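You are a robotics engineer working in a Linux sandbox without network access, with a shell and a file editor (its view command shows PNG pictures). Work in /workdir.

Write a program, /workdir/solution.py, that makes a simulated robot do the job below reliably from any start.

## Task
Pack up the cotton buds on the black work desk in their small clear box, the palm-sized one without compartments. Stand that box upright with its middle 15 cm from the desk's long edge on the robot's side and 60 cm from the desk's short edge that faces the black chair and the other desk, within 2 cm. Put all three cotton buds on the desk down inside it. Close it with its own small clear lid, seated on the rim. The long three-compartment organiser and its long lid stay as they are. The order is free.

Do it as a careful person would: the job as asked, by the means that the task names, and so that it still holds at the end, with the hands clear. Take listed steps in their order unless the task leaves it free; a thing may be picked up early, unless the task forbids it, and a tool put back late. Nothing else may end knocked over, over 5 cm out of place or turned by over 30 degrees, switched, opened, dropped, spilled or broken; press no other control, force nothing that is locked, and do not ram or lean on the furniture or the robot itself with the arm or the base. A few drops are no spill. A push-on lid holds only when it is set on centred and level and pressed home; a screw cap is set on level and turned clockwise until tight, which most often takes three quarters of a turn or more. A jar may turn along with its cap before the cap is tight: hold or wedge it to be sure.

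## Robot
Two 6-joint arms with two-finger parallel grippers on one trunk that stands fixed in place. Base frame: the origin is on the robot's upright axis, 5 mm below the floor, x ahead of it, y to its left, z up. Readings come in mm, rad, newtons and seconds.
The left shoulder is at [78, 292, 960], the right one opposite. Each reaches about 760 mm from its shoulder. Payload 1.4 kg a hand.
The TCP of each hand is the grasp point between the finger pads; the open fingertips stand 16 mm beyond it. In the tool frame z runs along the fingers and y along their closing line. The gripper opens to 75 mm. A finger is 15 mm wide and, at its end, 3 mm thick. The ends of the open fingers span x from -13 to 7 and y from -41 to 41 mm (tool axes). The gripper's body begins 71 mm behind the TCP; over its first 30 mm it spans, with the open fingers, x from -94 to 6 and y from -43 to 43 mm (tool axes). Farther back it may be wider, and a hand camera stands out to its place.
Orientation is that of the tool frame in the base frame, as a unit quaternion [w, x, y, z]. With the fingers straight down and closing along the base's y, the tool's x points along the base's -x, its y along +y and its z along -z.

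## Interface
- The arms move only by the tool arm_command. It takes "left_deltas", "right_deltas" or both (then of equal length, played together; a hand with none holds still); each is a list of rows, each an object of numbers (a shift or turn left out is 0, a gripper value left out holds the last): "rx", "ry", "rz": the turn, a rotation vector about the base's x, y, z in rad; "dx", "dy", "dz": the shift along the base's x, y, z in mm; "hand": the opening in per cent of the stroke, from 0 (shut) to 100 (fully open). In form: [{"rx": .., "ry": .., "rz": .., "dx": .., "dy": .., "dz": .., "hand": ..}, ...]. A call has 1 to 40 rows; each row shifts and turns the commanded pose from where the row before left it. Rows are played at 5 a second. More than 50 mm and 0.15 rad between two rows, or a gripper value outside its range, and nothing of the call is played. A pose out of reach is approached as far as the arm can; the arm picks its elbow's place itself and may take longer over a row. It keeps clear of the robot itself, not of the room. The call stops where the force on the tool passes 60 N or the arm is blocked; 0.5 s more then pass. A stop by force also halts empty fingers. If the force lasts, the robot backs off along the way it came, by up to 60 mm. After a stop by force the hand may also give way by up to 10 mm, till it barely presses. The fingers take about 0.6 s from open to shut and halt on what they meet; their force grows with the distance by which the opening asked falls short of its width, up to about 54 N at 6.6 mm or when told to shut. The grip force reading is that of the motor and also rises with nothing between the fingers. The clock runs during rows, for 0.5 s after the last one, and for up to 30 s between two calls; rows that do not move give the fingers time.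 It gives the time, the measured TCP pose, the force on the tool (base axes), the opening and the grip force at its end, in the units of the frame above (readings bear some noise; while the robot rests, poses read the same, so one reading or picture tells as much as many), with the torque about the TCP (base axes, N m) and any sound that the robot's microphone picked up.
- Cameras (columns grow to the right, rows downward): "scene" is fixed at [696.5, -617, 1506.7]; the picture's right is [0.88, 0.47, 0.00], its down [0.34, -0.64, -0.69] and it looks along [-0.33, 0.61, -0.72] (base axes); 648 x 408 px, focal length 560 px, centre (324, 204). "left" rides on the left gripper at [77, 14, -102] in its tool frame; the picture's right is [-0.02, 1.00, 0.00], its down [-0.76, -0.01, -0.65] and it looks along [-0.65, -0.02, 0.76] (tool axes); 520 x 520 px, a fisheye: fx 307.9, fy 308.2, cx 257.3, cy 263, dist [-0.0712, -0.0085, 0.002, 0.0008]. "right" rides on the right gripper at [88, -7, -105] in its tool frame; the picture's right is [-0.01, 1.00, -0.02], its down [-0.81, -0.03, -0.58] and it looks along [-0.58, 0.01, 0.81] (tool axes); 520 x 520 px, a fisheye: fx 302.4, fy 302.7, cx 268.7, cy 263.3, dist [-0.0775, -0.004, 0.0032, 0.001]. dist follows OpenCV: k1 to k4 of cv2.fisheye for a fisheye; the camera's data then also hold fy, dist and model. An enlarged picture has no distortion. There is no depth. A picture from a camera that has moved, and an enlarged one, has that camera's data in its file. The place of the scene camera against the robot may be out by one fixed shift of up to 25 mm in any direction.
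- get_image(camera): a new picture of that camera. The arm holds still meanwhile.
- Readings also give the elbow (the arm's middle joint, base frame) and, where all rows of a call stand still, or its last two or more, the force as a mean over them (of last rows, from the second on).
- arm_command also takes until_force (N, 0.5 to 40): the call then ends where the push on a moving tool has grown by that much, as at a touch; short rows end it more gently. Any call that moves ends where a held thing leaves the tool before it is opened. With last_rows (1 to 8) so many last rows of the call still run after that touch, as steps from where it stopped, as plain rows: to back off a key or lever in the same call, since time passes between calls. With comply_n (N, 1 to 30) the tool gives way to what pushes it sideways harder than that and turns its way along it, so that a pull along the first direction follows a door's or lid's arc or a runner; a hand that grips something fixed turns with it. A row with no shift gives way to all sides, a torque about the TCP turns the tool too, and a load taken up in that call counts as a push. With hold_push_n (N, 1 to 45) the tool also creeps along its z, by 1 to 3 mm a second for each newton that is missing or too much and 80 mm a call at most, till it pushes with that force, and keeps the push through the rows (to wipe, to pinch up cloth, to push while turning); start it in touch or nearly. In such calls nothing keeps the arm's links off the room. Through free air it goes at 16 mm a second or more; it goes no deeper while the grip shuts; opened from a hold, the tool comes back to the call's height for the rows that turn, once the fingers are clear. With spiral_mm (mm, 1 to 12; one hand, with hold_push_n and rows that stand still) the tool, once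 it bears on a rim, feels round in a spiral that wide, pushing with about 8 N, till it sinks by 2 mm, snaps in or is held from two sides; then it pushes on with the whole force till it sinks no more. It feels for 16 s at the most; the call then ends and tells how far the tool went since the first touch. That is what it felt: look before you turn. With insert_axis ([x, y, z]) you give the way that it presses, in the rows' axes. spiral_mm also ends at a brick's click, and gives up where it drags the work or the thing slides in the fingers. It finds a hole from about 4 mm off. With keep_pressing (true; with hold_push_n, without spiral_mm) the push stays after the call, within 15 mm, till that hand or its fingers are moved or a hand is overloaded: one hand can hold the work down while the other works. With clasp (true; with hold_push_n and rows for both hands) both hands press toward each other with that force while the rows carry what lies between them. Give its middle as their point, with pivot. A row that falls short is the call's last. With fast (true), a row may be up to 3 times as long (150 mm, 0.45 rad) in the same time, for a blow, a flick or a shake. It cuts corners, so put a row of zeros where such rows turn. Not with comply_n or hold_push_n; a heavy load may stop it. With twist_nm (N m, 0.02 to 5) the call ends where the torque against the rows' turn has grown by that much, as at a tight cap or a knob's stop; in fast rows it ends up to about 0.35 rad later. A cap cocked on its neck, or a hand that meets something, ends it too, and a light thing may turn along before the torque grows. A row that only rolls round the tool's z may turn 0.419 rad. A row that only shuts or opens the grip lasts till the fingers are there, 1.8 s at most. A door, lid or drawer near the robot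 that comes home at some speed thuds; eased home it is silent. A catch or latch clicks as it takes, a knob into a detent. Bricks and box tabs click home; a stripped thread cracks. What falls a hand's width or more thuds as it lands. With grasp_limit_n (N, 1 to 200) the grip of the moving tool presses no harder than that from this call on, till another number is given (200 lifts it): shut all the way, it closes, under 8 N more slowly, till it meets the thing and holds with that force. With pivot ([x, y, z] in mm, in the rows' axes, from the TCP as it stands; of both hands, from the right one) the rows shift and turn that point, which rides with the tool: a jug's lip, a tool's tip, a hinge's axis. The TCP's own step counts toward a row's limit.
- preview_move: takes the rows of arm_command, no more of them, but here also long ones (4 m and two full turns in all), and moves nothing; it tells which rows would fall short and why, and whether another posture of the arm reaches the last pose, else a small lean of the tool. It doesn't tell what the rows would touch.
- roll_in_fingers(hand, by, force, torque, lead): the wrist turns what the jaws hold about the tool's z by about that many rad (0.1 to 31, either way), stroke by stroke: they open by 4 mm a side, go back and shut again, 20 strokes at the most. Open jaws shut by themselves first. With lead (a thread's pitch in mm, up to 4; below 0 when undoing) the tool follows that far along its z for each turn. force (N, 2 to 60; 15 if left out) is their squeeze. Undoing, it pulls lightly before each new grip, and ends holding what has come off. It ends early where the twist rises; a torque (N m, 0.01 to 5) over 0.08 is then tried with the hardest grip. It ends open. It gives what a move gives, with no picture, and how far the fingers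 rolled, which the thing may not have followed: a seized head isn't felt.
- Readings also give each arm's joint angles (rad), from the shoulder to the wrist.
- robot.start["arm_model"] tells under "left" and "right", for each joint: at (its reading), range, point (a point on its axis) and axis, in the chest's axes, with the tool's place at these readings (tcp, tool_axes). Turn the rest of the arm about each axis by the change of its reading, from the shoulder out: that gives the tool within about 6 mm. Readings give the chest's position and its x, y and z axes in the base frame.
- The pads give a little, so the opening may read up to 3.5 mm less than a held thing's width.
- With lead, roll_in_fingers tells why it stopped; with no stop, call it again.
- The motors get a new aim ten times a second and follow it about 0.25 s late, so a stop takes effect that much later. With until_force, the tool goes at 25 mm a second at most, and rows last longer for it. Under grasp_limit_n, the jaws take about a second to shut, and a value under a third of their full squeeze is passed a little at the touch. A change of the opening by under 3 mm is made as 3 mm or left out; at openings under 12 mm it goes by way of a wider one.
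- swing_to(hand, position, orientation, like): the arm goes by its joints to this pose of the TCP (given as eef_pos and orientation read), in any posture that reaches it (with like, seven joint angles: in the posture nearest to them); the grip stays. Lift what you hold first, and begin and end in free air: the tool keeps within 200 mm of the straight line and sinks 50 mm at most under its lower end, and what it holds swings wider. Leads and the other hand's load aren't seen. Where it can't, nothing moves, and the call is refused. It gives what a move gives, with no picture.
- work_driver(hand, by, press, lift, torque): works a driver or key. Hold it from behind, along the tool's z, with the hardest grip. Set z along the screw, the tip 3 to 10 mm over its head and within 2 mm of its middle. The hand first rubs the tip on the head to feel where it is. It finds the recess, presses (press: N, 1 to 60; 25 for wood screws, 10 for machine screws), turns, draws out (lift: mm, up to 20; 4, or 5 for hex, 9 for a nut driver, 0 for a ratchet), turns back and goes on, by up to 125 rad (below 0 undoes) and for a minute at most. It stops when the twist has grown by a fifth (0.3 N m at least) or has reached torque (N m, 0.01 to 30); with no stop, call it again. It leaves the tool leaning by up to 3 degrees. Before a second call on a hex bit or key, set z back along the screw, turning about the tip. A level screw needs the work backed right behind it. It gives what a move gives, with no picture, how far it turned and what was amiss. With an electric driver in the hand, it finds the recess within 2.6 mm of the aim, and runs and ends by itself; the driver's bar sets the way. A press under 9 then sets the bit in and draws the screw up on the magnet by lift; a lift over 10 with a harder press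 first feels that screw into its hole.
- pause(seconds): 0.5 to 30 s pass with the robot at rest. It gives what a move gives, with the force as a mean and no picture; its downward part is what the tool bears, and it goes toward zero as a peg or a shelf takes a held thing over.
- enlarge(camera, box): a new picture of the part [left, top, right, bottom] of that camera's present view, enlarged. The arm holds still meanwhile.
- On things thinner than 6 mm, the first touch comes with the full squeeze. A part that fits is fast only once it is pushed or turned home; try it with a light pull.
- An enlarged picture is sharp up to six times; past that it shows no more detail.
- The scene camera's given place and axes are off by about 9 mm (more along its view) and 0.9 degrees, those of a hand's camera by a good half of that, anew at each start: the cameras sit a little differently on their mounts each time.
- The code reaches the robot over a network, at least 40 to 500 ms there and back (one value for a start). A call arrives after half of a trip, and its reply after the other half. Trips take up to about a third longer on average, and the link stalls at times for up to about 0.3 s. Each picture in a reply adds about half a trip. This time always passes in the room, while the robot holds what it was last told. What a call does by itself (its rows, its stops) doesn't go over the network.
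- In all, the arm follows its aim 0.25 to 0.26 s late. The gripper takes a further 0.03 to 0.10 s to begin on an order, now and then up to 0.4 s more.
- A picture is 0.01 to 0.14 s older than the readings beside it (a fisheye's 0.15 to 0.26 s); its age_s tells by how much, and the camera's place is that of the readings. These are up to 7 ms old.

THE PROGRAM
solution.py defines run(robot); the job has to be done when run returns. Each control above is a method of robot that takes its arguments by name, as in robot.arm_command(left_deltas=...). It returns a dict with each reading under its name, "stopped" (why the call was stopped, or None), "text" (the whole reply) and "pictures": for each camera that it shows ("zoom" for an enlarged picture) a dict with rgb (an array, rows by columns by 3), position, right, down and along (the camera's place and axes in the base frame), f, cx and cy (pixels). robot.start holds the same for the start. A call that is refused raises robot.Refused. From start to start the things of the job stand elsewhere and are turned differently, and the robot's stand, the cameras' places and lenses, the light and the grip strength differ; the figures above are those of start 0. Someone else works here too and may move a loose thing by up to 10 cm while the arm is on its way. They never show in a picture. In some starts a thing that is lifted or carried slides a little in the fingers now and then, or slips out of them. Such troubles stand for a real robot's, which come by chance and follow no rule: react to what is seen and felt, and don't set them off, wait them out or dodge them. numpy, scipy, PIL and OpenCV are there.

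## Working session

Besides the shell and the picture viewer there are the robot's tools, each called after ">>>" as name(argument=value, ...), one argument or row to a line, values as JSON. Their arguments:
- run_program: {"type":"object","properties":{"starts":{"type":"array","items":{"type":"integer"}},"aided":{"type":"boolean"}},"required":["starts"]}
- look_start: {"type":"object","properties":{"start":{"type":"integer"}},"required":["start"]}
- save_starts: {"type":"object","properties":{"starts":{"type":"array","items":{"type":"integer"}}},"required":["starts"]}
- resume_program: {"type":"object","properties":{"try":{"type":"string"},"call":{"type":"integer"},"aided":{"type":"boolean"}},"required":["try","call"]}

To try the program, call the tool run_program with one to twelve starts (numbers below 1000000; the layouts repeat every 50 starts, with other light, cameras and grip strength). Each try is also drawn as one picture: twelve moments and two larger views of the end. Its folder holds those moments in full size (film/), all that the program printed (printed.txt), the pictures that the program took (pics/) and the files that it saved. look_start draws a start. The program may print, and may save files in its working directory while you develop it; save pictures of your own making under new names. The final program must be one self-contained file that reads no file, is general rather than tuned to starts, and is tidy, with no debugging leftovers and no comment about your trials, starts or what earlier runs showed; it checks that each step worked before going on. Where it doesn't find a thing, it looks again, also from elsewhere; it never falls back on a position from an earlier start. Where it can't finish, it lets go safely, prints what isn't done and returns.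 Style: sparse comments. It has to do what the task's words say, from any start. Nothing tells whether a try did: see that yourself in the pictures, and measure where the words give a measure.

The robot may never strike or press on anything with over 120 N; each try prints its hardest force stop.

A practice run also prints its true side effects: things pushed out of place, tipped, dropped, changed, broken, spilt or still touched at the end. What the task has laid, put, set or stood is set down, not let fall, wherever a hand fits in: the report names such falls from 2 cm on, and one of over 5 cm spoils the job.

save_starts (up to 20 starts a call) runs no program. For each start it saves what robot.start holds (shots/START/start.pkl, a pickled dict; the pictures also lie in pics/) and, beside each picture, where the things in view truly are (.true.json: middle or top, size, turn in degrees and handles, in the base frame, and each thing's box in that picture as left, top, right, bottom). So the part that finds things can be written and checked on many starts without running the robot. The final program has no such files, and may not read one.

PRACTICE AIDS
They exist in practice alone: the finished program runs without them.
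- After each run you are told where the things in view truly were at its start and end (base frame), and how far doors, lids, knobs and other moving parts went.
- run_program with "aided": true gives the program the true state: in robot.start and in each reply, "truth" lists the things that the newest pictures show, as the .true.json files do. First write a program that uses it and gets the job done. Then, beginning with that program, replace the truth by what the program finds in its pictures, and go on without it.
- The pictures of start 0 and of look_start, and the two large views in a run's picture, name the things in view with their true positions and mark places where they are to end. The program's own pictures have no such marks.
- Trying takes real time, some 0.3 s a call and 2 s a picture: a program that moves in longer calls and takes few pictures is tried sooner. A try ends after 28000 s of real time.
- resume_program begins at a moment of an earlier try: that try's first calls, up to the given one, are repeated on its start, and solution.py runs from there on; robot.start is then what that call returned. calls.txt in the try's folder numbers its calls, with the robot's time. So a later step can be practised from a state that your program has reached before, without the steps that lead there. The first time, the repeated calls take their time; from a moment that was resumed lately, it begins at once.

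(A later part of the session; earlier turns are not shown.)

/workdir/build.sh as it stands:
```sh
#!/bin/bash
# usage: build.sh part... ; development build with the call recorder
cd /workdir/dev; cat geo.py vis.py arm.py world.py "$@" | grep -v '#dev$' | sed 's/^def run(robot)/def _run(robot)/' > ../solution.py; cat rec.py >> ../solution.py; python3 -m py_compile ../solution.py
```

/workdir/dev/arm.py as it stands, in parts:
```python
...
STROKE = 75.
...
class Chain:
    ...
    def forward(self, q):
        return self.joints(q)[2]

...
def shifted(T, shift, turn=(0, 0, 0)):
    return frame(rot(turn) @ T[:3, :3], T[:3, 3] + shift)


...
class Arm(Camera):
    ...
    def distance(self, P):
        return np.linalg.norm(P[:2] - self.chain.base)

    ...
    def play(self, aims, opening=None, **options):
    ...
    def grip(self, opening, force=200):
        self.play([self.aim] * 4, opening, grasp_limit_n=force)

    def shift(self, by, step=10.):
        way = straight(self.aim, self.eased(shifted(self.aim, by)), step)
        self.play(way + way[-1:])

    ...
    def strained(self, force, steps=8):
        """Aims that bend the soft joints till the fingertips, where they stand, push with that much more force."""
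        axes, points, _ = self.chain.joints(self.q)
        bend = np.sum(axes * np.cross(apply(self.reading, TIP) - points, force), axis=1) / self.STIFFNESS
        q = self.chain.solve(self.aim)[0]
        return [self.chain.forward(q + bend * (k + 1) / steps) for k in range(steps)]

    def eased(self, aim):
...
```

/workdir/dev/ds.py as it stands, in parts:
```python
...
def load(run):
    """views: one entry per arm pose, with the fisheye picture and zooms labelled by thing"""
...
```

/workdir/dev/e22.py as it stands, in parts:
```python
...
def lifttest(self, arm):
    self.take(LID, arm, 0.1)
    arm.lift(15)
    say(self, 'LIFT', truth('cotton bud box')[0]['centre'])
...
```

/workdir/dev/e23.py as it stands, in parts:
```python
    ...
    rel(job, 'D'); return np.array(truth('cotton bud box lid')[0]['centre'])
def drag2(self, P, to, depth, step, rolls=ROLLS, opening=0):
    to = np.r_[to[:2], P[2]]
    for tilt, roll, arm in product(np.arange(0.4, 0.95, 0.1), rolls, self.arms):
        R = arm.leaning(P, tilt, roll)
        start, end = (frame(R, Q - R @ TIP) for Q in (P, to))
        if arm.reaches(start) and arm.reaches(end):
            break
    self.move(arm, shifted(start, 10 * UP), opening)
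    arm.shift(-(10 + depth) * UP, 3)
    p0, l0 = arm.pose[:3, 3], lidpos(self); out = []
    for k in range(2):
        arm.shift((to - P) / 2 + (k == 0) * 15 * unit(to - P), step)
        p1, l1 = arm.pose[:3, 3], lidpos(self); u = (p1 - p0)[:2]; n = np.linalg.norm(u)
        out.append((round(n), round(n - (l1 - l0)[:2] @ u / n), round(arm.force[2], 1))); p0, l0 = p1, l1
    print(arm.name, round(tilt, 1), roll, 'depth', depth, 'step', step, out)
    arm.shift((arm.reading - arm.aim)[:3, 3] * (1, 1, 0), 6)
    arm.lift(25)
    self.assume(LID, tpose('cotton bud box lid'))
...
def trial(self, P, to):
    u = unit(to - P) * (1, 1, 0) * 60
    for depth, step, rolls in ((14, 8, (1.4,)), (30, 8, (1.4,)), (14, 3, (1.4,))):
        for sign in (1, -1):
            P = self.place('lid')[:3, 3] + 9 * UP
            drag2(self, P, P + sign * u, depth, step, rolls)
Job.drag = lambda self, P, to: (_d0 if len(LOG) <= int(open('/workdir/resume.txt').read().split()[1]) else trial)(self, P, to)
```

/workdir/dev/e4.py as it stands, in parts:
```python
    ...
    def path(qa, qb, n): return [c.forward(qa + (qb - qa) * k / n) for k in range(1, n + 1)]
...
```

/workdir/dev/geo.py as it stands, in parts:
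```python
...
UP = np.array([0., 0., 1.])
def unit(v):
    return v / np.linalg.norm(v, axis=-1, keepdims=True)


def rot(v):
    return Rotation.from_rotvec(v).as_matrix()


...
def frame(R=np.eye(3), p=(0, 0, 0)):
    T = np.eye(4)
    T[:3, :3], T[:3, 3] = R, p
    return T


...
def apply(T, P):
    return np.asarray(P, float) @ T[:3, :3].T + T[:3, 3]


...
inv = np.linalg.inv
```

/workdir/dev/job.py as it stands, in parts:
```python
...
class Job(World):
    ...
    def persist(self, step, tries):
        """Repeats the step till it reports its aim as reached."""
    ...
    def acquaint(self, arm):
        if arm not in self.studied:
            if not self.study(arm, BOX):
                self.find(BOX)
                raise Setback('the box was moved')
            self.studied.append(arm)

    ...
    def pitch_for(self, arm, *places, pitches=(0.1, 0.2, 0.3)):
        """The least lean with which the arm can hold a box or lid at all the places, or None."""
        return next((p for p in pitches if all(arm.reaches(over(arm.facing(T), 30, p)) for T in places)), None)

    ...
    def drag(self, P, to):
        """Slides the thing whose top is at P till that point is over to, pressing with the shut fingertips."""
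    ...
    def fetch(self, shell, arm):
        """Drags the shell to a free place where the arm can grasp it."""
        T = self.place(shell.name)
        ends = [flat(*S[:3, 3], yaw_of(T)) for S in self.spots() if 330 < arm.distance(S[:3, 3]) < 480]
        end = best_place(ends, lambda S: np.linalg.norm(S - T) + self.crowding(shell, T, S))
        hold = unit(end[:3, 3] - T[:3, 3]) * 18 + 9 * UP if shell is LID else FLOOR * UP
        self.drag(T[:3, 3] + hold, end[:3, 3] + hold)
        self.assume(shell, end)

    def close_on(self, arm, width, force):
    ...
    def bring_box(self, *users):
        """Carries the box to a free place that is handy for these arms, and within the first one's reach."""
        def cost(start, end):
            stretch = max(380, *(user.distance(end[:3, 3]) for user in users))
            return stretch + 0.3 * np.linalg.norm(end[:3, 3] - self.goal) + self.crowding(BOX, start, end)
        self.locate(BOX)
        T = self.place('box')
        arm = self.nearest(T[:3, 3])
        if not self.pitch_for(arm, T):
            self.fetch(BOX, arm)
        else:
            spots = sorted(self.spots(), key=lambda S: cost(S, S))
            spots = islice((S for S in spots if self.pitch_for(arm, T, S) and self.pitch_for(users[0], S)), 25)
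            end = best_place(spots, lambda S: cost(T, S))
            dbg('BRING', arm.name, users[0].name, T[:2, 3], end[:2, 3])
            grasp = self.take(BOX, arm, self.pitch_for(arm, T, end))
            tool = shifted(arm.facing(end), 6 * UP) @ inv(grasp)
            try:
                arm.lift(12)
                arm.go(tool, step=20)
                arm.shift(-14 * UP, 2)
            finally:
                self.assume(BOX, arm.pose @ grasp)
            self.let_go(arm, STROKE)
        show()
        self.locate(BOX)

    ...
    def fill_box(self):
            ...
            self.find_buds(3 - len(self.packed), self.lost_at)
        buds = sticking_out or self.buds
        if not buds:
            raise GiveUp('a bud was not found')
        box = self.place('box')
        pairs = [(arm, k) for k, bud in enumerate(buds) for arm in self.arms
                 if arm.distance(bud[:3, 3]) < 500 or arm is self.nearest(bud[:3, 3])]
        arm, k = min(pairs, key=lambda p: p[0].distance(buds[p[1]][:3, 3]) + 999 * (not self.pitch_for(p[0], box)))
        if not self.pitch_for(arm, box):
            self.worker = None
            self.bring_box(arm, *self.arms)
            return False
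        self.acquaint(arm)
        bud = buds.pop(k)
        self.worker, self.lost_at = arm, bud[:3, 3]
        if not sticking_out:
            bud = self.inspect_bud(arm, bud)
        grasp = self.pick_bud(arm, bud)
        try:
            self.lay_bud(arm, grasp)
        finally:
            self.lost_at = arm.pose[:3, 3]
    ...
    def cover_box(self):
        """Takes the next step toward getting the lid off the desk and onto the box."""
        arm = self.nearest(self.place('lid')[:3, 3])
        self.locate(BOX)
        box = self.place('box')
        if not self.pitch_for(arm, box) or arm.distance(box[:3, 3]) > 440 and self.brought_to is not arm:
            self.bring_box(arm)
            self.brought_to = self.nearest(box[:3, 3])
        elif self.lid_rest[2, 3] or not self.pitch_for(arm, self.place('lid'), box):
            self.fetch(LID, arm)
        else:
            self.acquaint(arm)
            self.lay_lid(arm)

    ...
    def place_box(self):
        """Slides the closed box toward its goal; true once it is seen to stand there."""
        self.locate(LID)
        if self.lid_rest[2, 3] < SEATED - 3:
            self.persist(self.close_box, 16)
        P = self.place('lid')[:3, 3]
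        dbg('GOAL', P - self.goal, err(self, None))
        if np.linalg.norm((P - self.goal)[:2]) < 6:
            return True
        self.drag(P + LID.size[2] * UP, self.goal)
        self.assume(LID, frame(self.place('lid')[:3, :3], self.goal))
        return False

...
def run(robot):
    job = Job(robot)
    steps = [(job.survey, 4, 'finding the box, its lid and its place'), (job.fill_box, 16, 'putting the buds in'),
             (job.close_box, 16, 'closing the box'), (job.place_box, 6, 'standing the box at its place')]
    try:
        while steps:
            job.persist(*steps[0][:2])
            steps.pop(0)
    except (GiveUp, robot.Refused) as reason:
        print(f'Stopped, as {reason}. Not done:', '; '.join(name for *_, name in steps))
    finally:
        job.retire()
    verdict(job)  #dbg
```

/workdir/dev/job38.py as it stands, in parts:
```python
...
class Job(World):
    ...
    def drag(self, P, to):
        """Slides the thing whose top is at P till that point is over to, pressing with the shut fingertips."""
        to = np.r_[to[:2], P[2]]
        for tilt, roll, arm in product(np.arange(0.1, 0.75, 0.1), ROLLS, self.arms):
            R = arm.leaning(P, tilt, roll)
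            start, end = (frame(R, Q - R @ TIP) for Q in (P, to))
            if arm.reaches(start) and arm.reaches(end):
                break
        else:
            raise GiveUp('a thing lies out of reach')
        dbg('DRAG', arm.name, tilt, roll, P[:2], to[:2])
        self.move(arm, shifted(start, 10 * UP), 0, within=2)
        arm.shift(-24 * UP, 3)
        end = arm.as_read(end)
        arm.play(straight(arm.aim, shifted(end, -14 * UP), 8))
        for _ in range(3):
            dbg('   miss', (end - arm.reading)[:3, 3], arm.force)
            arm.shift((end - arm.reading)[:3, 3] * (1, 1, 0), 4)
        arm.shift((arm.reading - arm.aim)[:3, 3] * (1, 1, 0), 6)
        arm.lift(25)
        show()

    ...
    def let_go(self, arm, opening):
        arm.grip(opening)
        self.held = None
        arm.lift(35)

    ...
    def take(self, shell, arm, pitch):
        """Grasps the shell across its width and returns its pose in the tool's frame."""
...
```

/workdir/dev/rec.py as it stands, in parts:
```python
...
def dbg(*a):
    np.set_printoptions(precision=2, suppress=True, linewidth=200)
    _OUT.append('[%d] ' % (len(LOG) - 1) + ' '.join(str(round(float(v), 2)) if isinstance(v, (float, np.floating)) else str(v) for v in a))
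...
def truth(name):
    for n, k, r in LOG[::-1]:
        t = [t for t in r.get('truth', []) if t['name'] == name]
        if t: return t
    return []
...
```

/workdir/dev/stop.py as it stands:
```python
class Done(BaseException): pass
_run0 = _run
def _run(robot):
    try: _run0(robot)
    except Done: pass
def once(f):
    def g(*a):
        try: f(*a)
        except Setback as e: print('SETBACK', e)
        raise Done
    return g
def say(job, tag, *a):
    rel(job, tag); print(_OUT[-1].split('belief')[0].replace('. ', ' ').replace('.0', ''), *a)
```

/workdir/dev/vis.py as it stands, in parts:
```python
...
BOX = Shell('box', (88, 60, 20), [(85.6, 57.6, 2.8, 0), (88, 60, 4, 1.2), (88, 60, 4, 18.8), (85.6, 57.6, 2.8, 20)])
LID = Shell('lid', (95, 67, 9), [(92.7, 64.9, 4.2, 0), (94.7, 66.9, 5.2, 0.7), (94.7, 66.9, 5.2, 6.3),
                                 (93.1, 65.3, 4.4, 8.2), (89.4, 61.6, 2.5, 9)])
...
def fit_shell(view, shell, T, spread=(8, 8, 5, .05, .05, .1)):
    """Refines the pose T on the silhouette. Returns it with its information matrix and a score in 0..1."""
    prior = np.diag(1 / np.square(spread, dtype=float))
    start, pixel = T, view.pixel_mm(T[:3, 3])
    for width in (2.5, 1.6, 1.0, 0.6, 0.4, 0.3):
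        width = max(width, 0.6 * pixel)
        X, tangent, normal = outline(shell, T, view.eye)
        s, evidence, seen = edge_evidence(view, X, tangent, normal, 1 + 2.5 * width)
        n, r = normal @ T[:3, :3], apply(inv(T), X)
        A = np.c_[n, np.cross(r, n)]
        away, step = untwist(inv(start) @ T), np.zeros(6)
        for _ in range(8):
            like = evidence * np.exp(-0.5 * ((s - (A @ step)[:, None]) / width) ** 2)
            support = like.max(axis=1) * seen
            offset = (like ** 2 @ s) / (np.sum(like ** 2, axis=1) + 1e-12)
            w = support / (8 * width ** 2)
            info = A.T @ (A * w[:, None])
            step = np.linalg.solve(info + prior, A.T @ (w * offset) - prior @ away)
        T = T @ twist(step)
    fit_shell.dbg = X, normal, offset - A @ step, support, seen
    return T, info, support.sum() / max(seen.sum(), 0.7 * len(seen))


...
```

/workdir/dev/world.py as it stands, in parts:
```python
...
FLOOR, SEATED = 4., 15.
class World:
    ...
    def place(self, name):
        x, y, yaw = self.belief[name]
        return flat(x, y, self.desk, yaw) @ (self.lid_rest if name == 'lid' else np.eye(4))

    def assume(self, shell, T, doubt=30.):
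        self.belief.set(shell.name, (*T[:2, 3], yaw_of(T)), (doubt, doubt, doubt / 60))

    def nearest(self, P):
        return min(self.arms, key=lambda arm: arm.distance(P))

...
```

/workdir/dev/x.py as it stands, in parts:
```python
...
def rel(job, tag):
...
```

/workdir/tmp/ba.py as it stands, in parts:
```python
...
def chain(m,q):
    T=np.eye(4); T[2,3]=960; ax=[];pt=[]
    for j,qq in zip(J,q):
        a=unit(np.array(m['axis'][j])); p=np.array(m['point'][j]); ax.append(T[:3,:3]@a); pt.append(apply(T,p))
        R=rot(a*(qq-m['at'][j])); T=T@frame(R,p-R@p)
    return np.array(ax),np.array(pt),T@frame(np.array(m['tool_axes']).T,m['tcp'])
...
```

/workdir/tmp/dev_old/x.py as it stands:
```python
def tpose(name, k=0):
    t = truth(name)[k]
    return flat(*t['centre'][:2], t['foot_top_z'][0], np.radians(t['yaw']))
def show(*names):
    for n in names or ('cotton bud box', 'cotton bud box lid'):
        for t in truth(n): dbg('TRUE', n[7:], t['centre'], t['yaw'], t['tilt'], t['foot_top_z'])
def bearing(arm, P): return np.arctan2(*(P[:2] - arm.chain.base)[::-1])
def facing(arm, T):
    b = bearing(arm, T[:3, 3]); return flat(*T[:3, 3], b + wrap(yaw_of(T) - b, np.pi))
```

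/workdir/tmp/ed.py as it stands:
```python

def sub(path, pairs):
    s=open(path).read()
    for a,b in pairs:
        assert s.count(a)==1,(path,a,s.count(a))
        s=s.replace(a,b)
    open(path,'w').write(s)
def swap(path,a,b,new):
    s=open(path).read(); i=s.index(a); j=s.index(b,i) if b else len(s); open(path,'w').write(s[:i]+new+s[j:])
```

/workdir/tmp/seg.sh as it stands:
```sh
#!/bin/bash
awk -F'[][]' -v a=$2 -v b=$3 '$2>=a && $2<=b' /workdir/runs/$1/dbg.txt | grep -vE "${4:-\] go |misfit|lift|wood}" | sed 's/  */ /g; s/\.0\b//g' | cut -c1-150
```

>>> resume_program(
  try="038_start26",
  call=165,
  aided=true,
)

```text
start 26: the program ran to its end; ended at 552 s after 56 calls; force stops 0; side effects: none; picture: runs/042_start26/film.png
truly, at the start (base frame, mm): cotton bud box middle [455.0, -115.0, 756.0], turned 7.0 degrees; work desk top [733.0, 137.0, 746.0], turned -87.0 degrees; cotton bud middle [412.0, 125.0, 748.0], turned -49.0 degrees; cotton bud middle [424.0, 27.0, 748.0], turned 70.0 degrees; cotton bud middle [651.0, 297.0, 748.0], turned -64.0 degrees; cotton bud box lid middle [626.0, 28.0, 750.0], turned -115.0 degrees
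truly, at the end (base frame, mm): cotton bud box middle [438.0, 214.0, 756.0], turned 2.0 degrees; work desk top [733.0, 137.0, 746.0], turned -87.0 degrees; cotton bud middle [439.0, 203.0, 752.0], turned 2.0 degrees; cotton bud middle [439.0, 225.0, 752.0], turned 2.0 degrees; cotton bud middle [438.0, 215.0, 752.0], turned 3.0 degrees; cotton bud box lid middle [581.0, 59.0, 750.0], turned -115.0 degrees; sixty second key middle [671.0, 589.0, 836.0], slid to -0.0 (shut 0.0, open 2.0)
truly, parts that move: sixty second key slides from 0 (shut) to 2 (open) mm: -0 at the start, -0 to -0 on the way, -0 at the end; thirty second key slides from 0 (shut) to 2 (open) mm: -0 at the start, -0 to -0 on the way, -0 at the end
left 0.5 1.4 depth 14 step 8 [(28, 9, np.float64(0.7)), (29, 5, np.float64(1.0))]
left 0.6 1.4 depth 14 step 8 [(42, 4, np.float64(4.6)), (27, 4, np.float64(5.0))]
left 0.6 1.4 depth 30 step 8 [(29, 8, np.float64(2.2)), (28, 3, np.float64(2.4))]
left 0.8 1.4 depth 30 step 8 [(37, 31, np.float64(5.4)), (22, 26, np.float64(6.4))]
left 0.6 1.4 depth 14 step 3 [(30, 7, np.float64(0.5)), (29, 6, np.float64(1.1))]
right 0.6 1.4 depth 14 step 3 [(44, 41, np.float64(2.0)), (29, 29, np.float64(1.7))]
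```

```bash
cd /workdir && python3 - <<'E'
import sys; sys.path.insert(0,'tmp')
from ed import *
sub('dev/e23.py',[("np.arange(0.4, 0.95, 0.1), rolls, self.arms","np.arange(t0, 1.05, 0.1), rolls, self.arms[:1]"),("opening=0):","opening=0, t0=0.6):"),("round(arm.force[2], 1)","round(arm.force[2])"),("'step', step","'open', opening")])
swap('dev/e23.py',"    u = unit(to - P) * (1","Job.drag = lambda","""    moves = [(-60, 0), (0, -60), (-20, 60), (0, -60), (-20, 60), (0, -60), (-20, 60)]
    for u, (depth, roll, opening, t0) in zip(moves, ((14, 0, 0, .6), (14, 0, 30, .6), (14, 0.7, 0, .6), (14, 1.4, 0, .6), (14, 1.4, 0, .1), (14, 0, 0, .3), (14, -1.4, 0, .6))):
        P = self.place('lid')[:3, 3] + 9 * UP
        drag2(self, P, P + np.r_[u, 0], depth, 8, (roll,), opening, t0)
""")
E
./build.sh x.py job38.py stop.py e23.py
```

```text
(no output)
```

>>> resume_program(
  try="038_start26",
  call=165,
  aided=true,
)

```text
start 26: the program ran to its end; ended at 551 s after 64 calls; force stops 0; side effects: none; picture: runs/043_start26/film.png
truly, at the start (base frame, mm): cotton bud box middle [455.0, -115.0, 756.0], turned 7.0 degrees; work desk top [733.0, 137.0, 746.0], turned -87.0 degrees; cotton bud middle [412.0, 125.0, 748.0], turned -49.0 degrees; cotton bud middle [424.0, 27.0, 748.0], turned 70.0 degrees; cotton bud middle [651.0, 297.0, 748.0], turned -64.0 degrees; cotton bud box lid middle [626.0, 28.0, 750.0], turned -115.0 degrees
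truly, at the end (base frame, mm): cotton bud box middle [438.0, 214.0, 756.0], turned 2.0 degrees; work desk top [733.0, 137.0, 746.0], turned -87.0 degrees; cotton bud middle [439.0, 203.0, 752.0], turned 2.0 degrees; cotton bud middle [439.0, 225.0, 752.0], turned 2.0 degrees; cotton bud middle [438.0, 215.0, 752.0], turned 3.0 degrees; cotton bud box lid middle [624.0, 46.0, 750.0], turned -117.0 degrees
left 0.7 0 depth 14 open 0 [(29, 11, 0), (30, 7, 0)]
left 0.6 0 depth 14 open 30 [(39, 10, 3), (31, 8, 5)]
left 0.6 0.7 depth 14 open 0 [(32, 8, 2), (31, 5, 2)]
left 0.6 1.4 depth 14 open 0 [(39, 8, 3), (31, 6, 4)]
left 0.7 1.4 depth 14 open 0 [(35, 7, 0), (31, 4, -2)]
left 0.8 0 depth 14 open 0 [(43, 43, 3), (24, 24, 3)]
left 0.6 -1.4 depth 14 open 0 [(32, 7, 2), (31, 5, 2)]
```

```bash
cd /workdir && python3 - <<'E'
import sys; sys.path.insert(0,'tmp')
from ed import *
sub('dev/job.py',[('''        """Drags the shell to a free place where the arm can grasp it."""''','''        """Drags the shell toward a free place where the arm can grasp it."""'''),
('''        hold = unit(end[:3, 3] - T[:3, 3]) * 18 + 9 * UP if shell is LID else FLOOR * UP
        self.drag(T[:3, 3] + hold, end[:3, 3] + hold)
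        self.assume(shell, end)
''','''        P, way = T[:3, 3] + FLOOR * UP, (end - T)[:3, 3]
        if shell is LID:
            # The fingertips creep over the lid as they pull it, and would flip it at its edge.
            behind = np.clip(660 - arm.distance(P), -14, 14)
            way *= min(1, 2.6 * (24 + behind) / np.linalg.norm(way))
            P = T[:3, 3] + LID.size[2] * UP - behind * unit(way)
        self.drag(P, P + way)
        self.assume(shell, shifted(T, 0.9 * way))
'''),
('''        arm = self.nearest(T[:3, 3])
        if not self.pitch_for(arm, T):
            self.fetch(BOX, arm)
        else:
            spots = sorted(self.spots(), key=lambda S: cost(S, S))
''','''        arm = users[0] if self.pitch_for(users[0], T) else self.nearest(T[:3, 3])
        if not self.pitch_for(arm, T):
            self.fetch(BOX, arm)
        else:
            self.acquaint(arm)
            spots = sorted((S for S in self.spots() if np.linalg.norm(S - T) > 15), key=lambda S: cost(S, S))
'''),
('''        if not self.pitch_for(arm, box) or arm.distance(box[:3, 3]) > 440 and self.brought_to is not arm:
            self.bring_box(arm)
            self.brought_to = self.nearest(box[:3, 3])
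''','''        if not self.pitch_for(arm, box):
            self.bring_box(arm)
        elif arm.distance(box[:3, 3]) > 440 and self.brought_to is not arm:
            self.bring_box(arm)
            self.brought_to = arm
'''),
("self.persist(self.close_box, 16)","self.persist(self.close_box, 24)"),("(job.close_box, 16,","(job.close_box, 24,")])
E
bash tmp/seg.sh 038_start22 222 262 'fit |\] go |misfit|lift|wood|rim|rival|moved|see' | cut -c1-120 | head -40
```

```text
[222] miss [-4.66 -2.31 -1.14] [6. 1.9 3.3]
[225] TRUE bud box [522, 49, 762] -5 0 [752, 772]
[225] TRUE bud box lid [523, 49, 772] -5 0 [767, 776]
[228] GOAL [ 9.18 2.11 15.27] [-2.56 -4.64]
[228] DRAG left 0.1 1.4 [520.62 47.97] [511.44 45.86]
[232] miss [-8.33 1.03 0.78] [ 6.5 -1.3 6.6]
[233] miss [-7.63 1.23 1.28] [ 5.4 -1.3 5.9]
[234] miss [-6.53 1.03 1.08] [ 5.8 -1.6 4.4]
[237] TRUE bud box [521, 48, 762] -5 0 [752, 772]
[237] TRUE bud box lid [521, 48, 772] -5 0 [767, 776]
[239] GOAL [ 7.27 0.94 15.21] [-2.56 -4.64]
[239] DRAG left 0.1 1.4 [518.71 46.8 ] [511.44 45.86]
[243] miss [-6.21 1.71 0.82] [ 5.6 -2.7 6.7]
[244] miss [-5.71 1.61 1.02] [ 6.2 -1.2 5.9]
[245] miss [-5.11 1.51 0.92] [ 8. -1.9 4.9]
[248] TRUE bud box [520, 47, 762] -4 0 [752, 772]
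[248] TRUE bud box lid [521, 48, 772] -5 0 [767, 776]
[250] GOAL [ 7.2 0.61 15.16] [-2.56 -4.64]
[250] DRAG left 0.1 1.4 [518.64 46.47] [511.44 45.86]
[253] miss [-10.01 1.48 0.37] [ 6.2 -2.1 5. ]
[254] miss [-8.51 2.28 0.57] [ 6. -2.2 3.6]
[255] miss [-4.31 1.58 0.67] [ 6.1 -1.4 2. ]
[258] TRUE bud box [510, 48, 762] -5 0 [752, 772]
[258] TRUE bud box lid [510, 49, 772] -5 0 [767, 776]
[260] GOAL [-1.97 1.37 14.77] [-2.56 -4.64]
```

```bash
cd /workdir && python3 - <<'E'
import sys; sys.path.insert(0,'tmp')
from ed import *
sub('dev/job.py',[('''        for _ in range(3):
            dbg('   miss', (end - arm.reading)[:3, 3], arm.force)
            arm.shift((end - arm.reading)[:3, 3] * (1, 1, 0), 4)
''','''        for _ in range(8):
            miss = (end - arm.reading)[:3, 3] * (1, 1, 0)
            dbg('   miss', miss, arm.force)
            if np.linalg.norm(miss) < 3:
                break
            arm.shift(miss, 4)
''')])
swap('dev/e22.py',"@once",None,"""@once
def trial(self):
    arm = self.worker
    say(self, 'START')
    lifttest(self, arm)
Job.place_box = trial
""")
E
grep -E "LIE|PRESS " runs/038_start19/dbg.txt; python3 - <<'E'
import pickle,collections
for r in ('038_start19','038_start21'):
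    L=pickle.load(open('/workdir/runs/%s/log.pkl'%r,'rb'))
    print(r,[(i,l[:80]) for i,(n,k,o) in enumerate(L) for l in o['text'].split('\n') if any(w in l for w in ('sound','click','thud','hear'))])
E
echo "038_start19 $(grep LIE runs/038_start19/dbg.txt | tail -1 | sed 's/\[\([0-9]*\)\].*/\1/')" | tee resume.txt; ./build.sh x.py job38.py stop.py e22.py
```

```text
[219] LIE [1.8  3.14 2.33] [-1.38  0.2  56.98]
[222] PRESS [ 0.01  1.13 41.66] [0.3 0.7 5.3]
[232] LIE [0.28 2.04 0.87] [-0.46  0.09 57.  ]
038_start19 []
038_start21 []
038_start19 232
```

>>> resume_program(
  try="038_start19",
  call=232,
  aided=true,
)

```text
start 19: the program ran to its end; ended at 638 s after 15 calls; force stops 0; side effects: none; picture: runs/044_start19/film.png
truly, at the start (base frame, mm): cotton bud box middle [441.0, -55.0, 768.0], turned 6.0 degrees; work desk top [696.0, 48.0, 758.0], turned -89.0 degrees; cotton bud middle [363.0, 189.0, 760.0], turned -132.0 degrees; cotton bud middle [369.0, 2.0, 760.0], turned -15.0 degrees; cotton bud middle [580.0, 159.0, 760.0], turned -103.0 degrees; cotton bud box lid middle [596.0, -133.0, 763.0], turned -51.0 degrees; practice tile middle [627.0, 330.0, 763.0], turned -28.0 degrees
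truly, at the end (base frame, mm): cotton bud box middle [449.0, -110.0, 768.0], turned -3.0 degrees; work desk top [696.0, 48.0, 758.0], turned -89.0 degrees; cotton bud middle [445.0, -102.0, 764.0], turned 178.0 degrees; cotton bud middle [445.0, -133.0, 764.0], turned -2.0 degrees; cotton bud middle [447.0, -113.0, 764.0], turned -2.0 degrees; cotton bud box lid middle [450.0, -109.0, 778.0], turned -3.0 degrees; sixty second key middle [647.0, 502.0, 848.0], slid to -0.0 (shut 0.0, open 2.0); thirty second key middle [645.0, 586.0, 848.0], slid to -0.0 (shut 0.0, open 2.0); practice tile middle [627.0, 330.0, 763.0], turned -28.0 degrees; nail lamp middle [680.0, 545.0, 803.0], turned -89.0 degrees
truly, parts that move: sixty second key slides from 0 (shut) to 2 (open) mm: -0 at the start, -0 to -0 on the way, -0 at the end; thirty second key slides from 0 (shut) to 2 (open) mm: -0 at the start, -0 to -0 on the way, -0 at the end
[233] REL START box [448, -110] -2 lid [ 0  1 10.] 0 tilt 0 [15 24.] 
[241] REL LIFT box [447, -110] -2 lid [ 1  0 10.] 0 tilt 2 [15 27.]  [447.0, -110.0, 787.0]
```

```bash
cd /workdir && python3 - <<'E'
import sys; sys.path.insert(0,'tmp')
from ed import *
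swap('dev/e22.py',"@once",None,"""def state(self, tag, arm):
    rel(self, tag); B, Ld = truth('cotton bud box')[0], truth('cotton bud box lid')[0]
    d = np.subtract(Ld['centre'], B['centre']); a = np.radians(B['tilt'])
    print(tag, B['centre'], 'tilts', B['tilt'], Ld['tilt'], 'foot', B['foot_top_z'][0], 'rel', (rot((0, -a, 0)) @ d).round(1), arm.force.round(), arm.width)
@once
def trial(self, arm):
    grasp = self.take(LID, arm, 0.5)
    arm.grip(0, 25)
    state(self, 'held', arm)
    T = arm.pose @ grasp; side = -T[:3, 0]
    edge = apply(arm.aim @ grasp, (44, 0, -16)); start = arm.aim
    way = [shifted(frame(p=edge), 0, a * np.cross(side, UP)) @ frame(p=-edge) @ start for a in np.arange(0, 0.61, 0.06)]
    arm.play(way + way[-1:])
    state(self, 'tilted', arm)
    for k in range(4):
        w = arm.strained(-7 * UP - 4 * side, 3)
        arm.play(w + w[-1:]); way += w
        state(self, 'pressed', arm)
    arm.play(way[::-1])
    state(self, 'back', arm)
    self.let_go(arm, STROKE)
    state(self, 'free', arm)
Job.lie_of_lid = trial
""")
E
echo "038_start21 190" > resume.txt; ./build.sh x.py job38.py stop.py e22.py
```

```text
(no output)
```

>>> resume_program(
  try="038_start21",
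  call=190,
  aided=true,
)

```text
start 21: the program ran to its end; ended at 542 s after 23 calls; force stops 0; side effects: none; picture: runs/045_start21/film.png
truly, at the start (base frame, mm): cotton bud box middle [442.0, -271.0, 768.0], turned -5.0 degrees; work desk top [699.0, 34.0, 758.0], turned -93.0 degrees; cotton bud middle [409.0, 229.0, 760.0], turned 145.0 degrees; cotton bud middle [368.0, -177.0, 760.0], turned -118.0 degrees; cotton bud middle [576.0, 229.0, 760.0], turned 117.0 degrees; cotton bud box lid middle [631.0, 31.0, 762.0], turned -153.0 degrees; nail sticker sheet middle [689.0, -331.0, 758.0], its own corners [[664.0, -376.0, 758.0], [725.0, -367.0, 758.0], [714.0, -286.0, 758.0], [653.0, -295.0, 758.0]], 100% lying open
truly, at the end (base frame, mm): cotton bud box middle [455.0, 111.0, 768.0], turned -5.0 degrees; work desk top [699.0, 34.0, 758.0], turned -93.0 degrees; cotton bud middle [459.0, 104.0, 764.0], turned 174.0 degrees; cotton bud middle [461.0, 126.0, 764.0], turned 176.0 degrees; cotton bud middle [460.0, 115.0, 764.0], turned 175.0 degrees; cotton bud box lid middle [452.0, 111.0, 780.0], turned 175.0 degrees; practice tile middle [639.0, 346.0, 763.0], turned -40.0 degrees
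held [450.0, 111.0, 768.0] tilts 0 4 foot 758.0 rel [-4.  0. 12.] [ 1. -0.  2.] 66.7
tilted [466.0, 110.0, 791.0] tilts 34 31 foot 757.0 rel [-3.4 -1.  12.2] [ 5. -3.  7.] 66.7
pressed [467.0, 110.0, 790.0] tilts 34 31 foot 757.0 rel [-4.8 -1.  12.5] [ 0. -1. 11.] 66.7
pressed [469.0, 110.0, 790.0] tilts 33 30 foot 757.0 rel [-2.6 -1.  11.4] [ 1. -2. 18.] 66.7
pressed [471.0, 110.0, 790.0] tilts 33 30 foot 757.0 rel [-1.8 -1.  11.9] [-1. -2. 22.] 66.7
pressed [474.0, 110.0, 789.0] tilts 32 29 foot 757.0 rel [-2.4 -1.  11.4] [-10.   0.  27.] 66.7
back [459.0, 110.0, 770.0] tilts 3 6 foot 757.0 rel [-3.6  0.  11.8] [ 5. -2.  1.] 66.7
free [455.0, 111.0, 768.0] tilts 0 3 foot 758.0 rel [-3.  0. 12.] [ 1.  1. -3.] 75.0
```

```bash
cd /workdir && sed -i 's/self.take(LID, arm, 0.5)/self.take(LID, arm, 0.7)/; s/np.arange(0, 0.61, 0.06)/np.arange(0, 1.03, 0.06)/; s/-7 \* UP - 4 \* side/-7 * UP - 6 * side/' dev/e22.py; ./build.sh x.py job38.py stop.py e22.py
```

```text
(no output)
```

>>> resume_program(
  try="038_start21",
  call=190,
  aided=true,
)

```text
start 21: the program ran to its end; ended at 539 s after 17 calls; force stops 0; side effects: none; picture: runs/046_start21/film.png
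truly, at the start (base frame, mm): cotton bud box middle [442.0, -271.0, 768.0], turned -5.0 degrees; work desk top [699.0, 34.0, 758.0], turned -93.0 degrees; cotton bud middle [409.0, 229.0, 760.0], turned 145.0 degrees; cotton bud middle [368.0, -177.0, 760.0], turned -118.0 degrees; cotton bud middle [576.0, 229.0, 760.0], turned 117.0 degrees; cotton bud box lid middle [631.0, 31.0, 762.0], turned -153.0 degrees; nail sticker sheet middle [689.0, -331.0, 758.0], its own corners [[664.0, -376.0, 758.0], [725.0, -367.0, 758.0], [714.0, -286.0, 758.0], [653.0, -295.0, 758.0]], 100% lying open
truly, at the end (base frame, mm): cotton bud box middle [482.0, 86.0, 768.0], turned -4.0 degrees; work desk top [699.0, 34.0, 758.0], turned -93.0 degrees; cotton bud middle [486.0, 79.0, 764.0], turned 176.0 degrees; cotton bud middle [486.0, 101.0, 764.0], turned 176.0 degrees; cotton bud middle [486.0, 90.0, 764.0], turned 176.0 degrees; cotton bud box lid middle [479.0, 86.0, 780.0], turned 176.0 degrees; practice tile middle [639.0, 346.0, 763.0], turned -40.0 degrees
held [450.0, 112.0, 768.0] tilts 0 4 foot 758.0 rel [-4.  0. 12.] [-1. -1.  2.] 66.7
tilted [475.0, 109.0, 795.0] tilts 45 41 foot 757.0 rel [-4.2 -1.  12.7] [-2. -0.  7.] 66.7
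Stopped, as row 1 steps farther than a row can; nothing moved. Not done: closing the box; standing the box at its place
VERDICT goal [-11.  48.] buds 3 lid [-3.  0. 12.] 3 setbacks 0 sets 1 presses 0
```

```bash
cd /workdir && python3 - <<'E'
import sys; sys.path.insert(0,'tmp')
from ed import *
sub('dev/e22.py',[("    state(self, 'held', arm)\n","    arm.shift(np.array([-110., 20, 3]))\n    arm.shift(np.array([15., 0, 0]))\n    arm.aim = arm.reading\n    state(self, 'held', arm)\n")])
sub('dev/arm.py',[("        return [self.chain.forward(q + bend * (k + 1) / steps) for k in range(steps)]\n","        rest = inv(self.chain.forward(q)) @ self.aim\n        return [self.chain.forward(q + bend * (k + 1) / steps) @ rest for k in range(steps)]\n")])
E
./build.sh x.py job38.py stop.py e22.py
```

```text
(no output)
```

>>> resume_program(
  try="038_start21",
  call=190,
  aided=true,
)

```text
start 21: the program ran to its end; ended at 549 s after 25 calls; force stops 0; side effects: none; picture: runs/047_start21/film.png
truly, at the start (base frame, mm): cotton bud box middle [442.0, -271.0, 768.0], turned -5.0 degrees; work desk top [699.0, 34.0, 758.0], turned -93.0 degrees; cotton bud middle [409.0, 229.0, 760.0], turned 145.0 degrees; cotton bud middle [368.0, -177.0, 760.0], turned -118.0 degrees; cotton bud middle [576.0, 229.0, 760.0], turned 117.0 degrees; cotton bud box lid middle [631.0, 31.0, 762.0], turned -153.0 degrees; nail sticker sheet middle [689.0, -331.0, 758.0], its own corners [[664.0, -376.0, 758.0], [725.0, -367.0, 758.0], [714.0, -286.0, 758.0], [653.0, -295.0, 758.0]], 100% lying open
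truly, at the end (base frame, mm): cotton bud box middle [353.0, 132.0, 768.0], turned -3.0 degrees; work desk top [699.0, 34.0, 758.0], turned -93.0 degrees; cotton bud middle [357.0, 125.0, 764.0], turned 177.0 degrees; cotton bud middle [358.0, 148.0, 764.0], turned 177.0 degrees; cotton bud middle [357.0, 137.0, 764.0], turned 177.0 degrees; cotton bud box lid middle [353.0, 133.0, 777.0], turned 176.0 degrees; practice tile middle [639.0, 346.0, 763.0], turned -40.0 degrees
held [352.0, 131.0, 768.0] tilts 0 3 foot 758.0 rel [-4.  0. 12.] [-2.  1.  3.] 66.7
tilted [386.0, 128.0, 800.0] tilts 57 55 foot 757.0 rel [-3.5  0.  13. ] [-6.  1.  5.] 66.7
pressed [388.0, 129.0, 800.0] tilts 59 55 foot 757.0 rel [-3.1 -1.  12.3] [-6. -1. 10.] 66.7
pressed [389.0, 129.0, 800.0] tilts 58 55 foot 757.0 rel [-0.6 -1.  12.2] [-11.   1.  13.] 66.7
pressed [390.0, 129.0, 800.0] tilts 58 55 foot 758.0 rel [ 0.2  0.  11.7] [-6. -2. 19.] 66.7
pressed [390.0, 129.0, 800.0] tilts 58 55 foot 758.0 rel [ 0.7  0.  12.5] [-10.  -3.  23.] 66.7
back [352.0, 132.0, 769.0] tilts 3 3 foot 756.0 rel [-0.5  0.   9. ] [ 4. -0. -0.] 66.7
free [353.0, 132.0, 768.0] tilts 0 0 foot 758.0 rel [0. 1. 9.] [-0. -0. -2.] 75.0
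```

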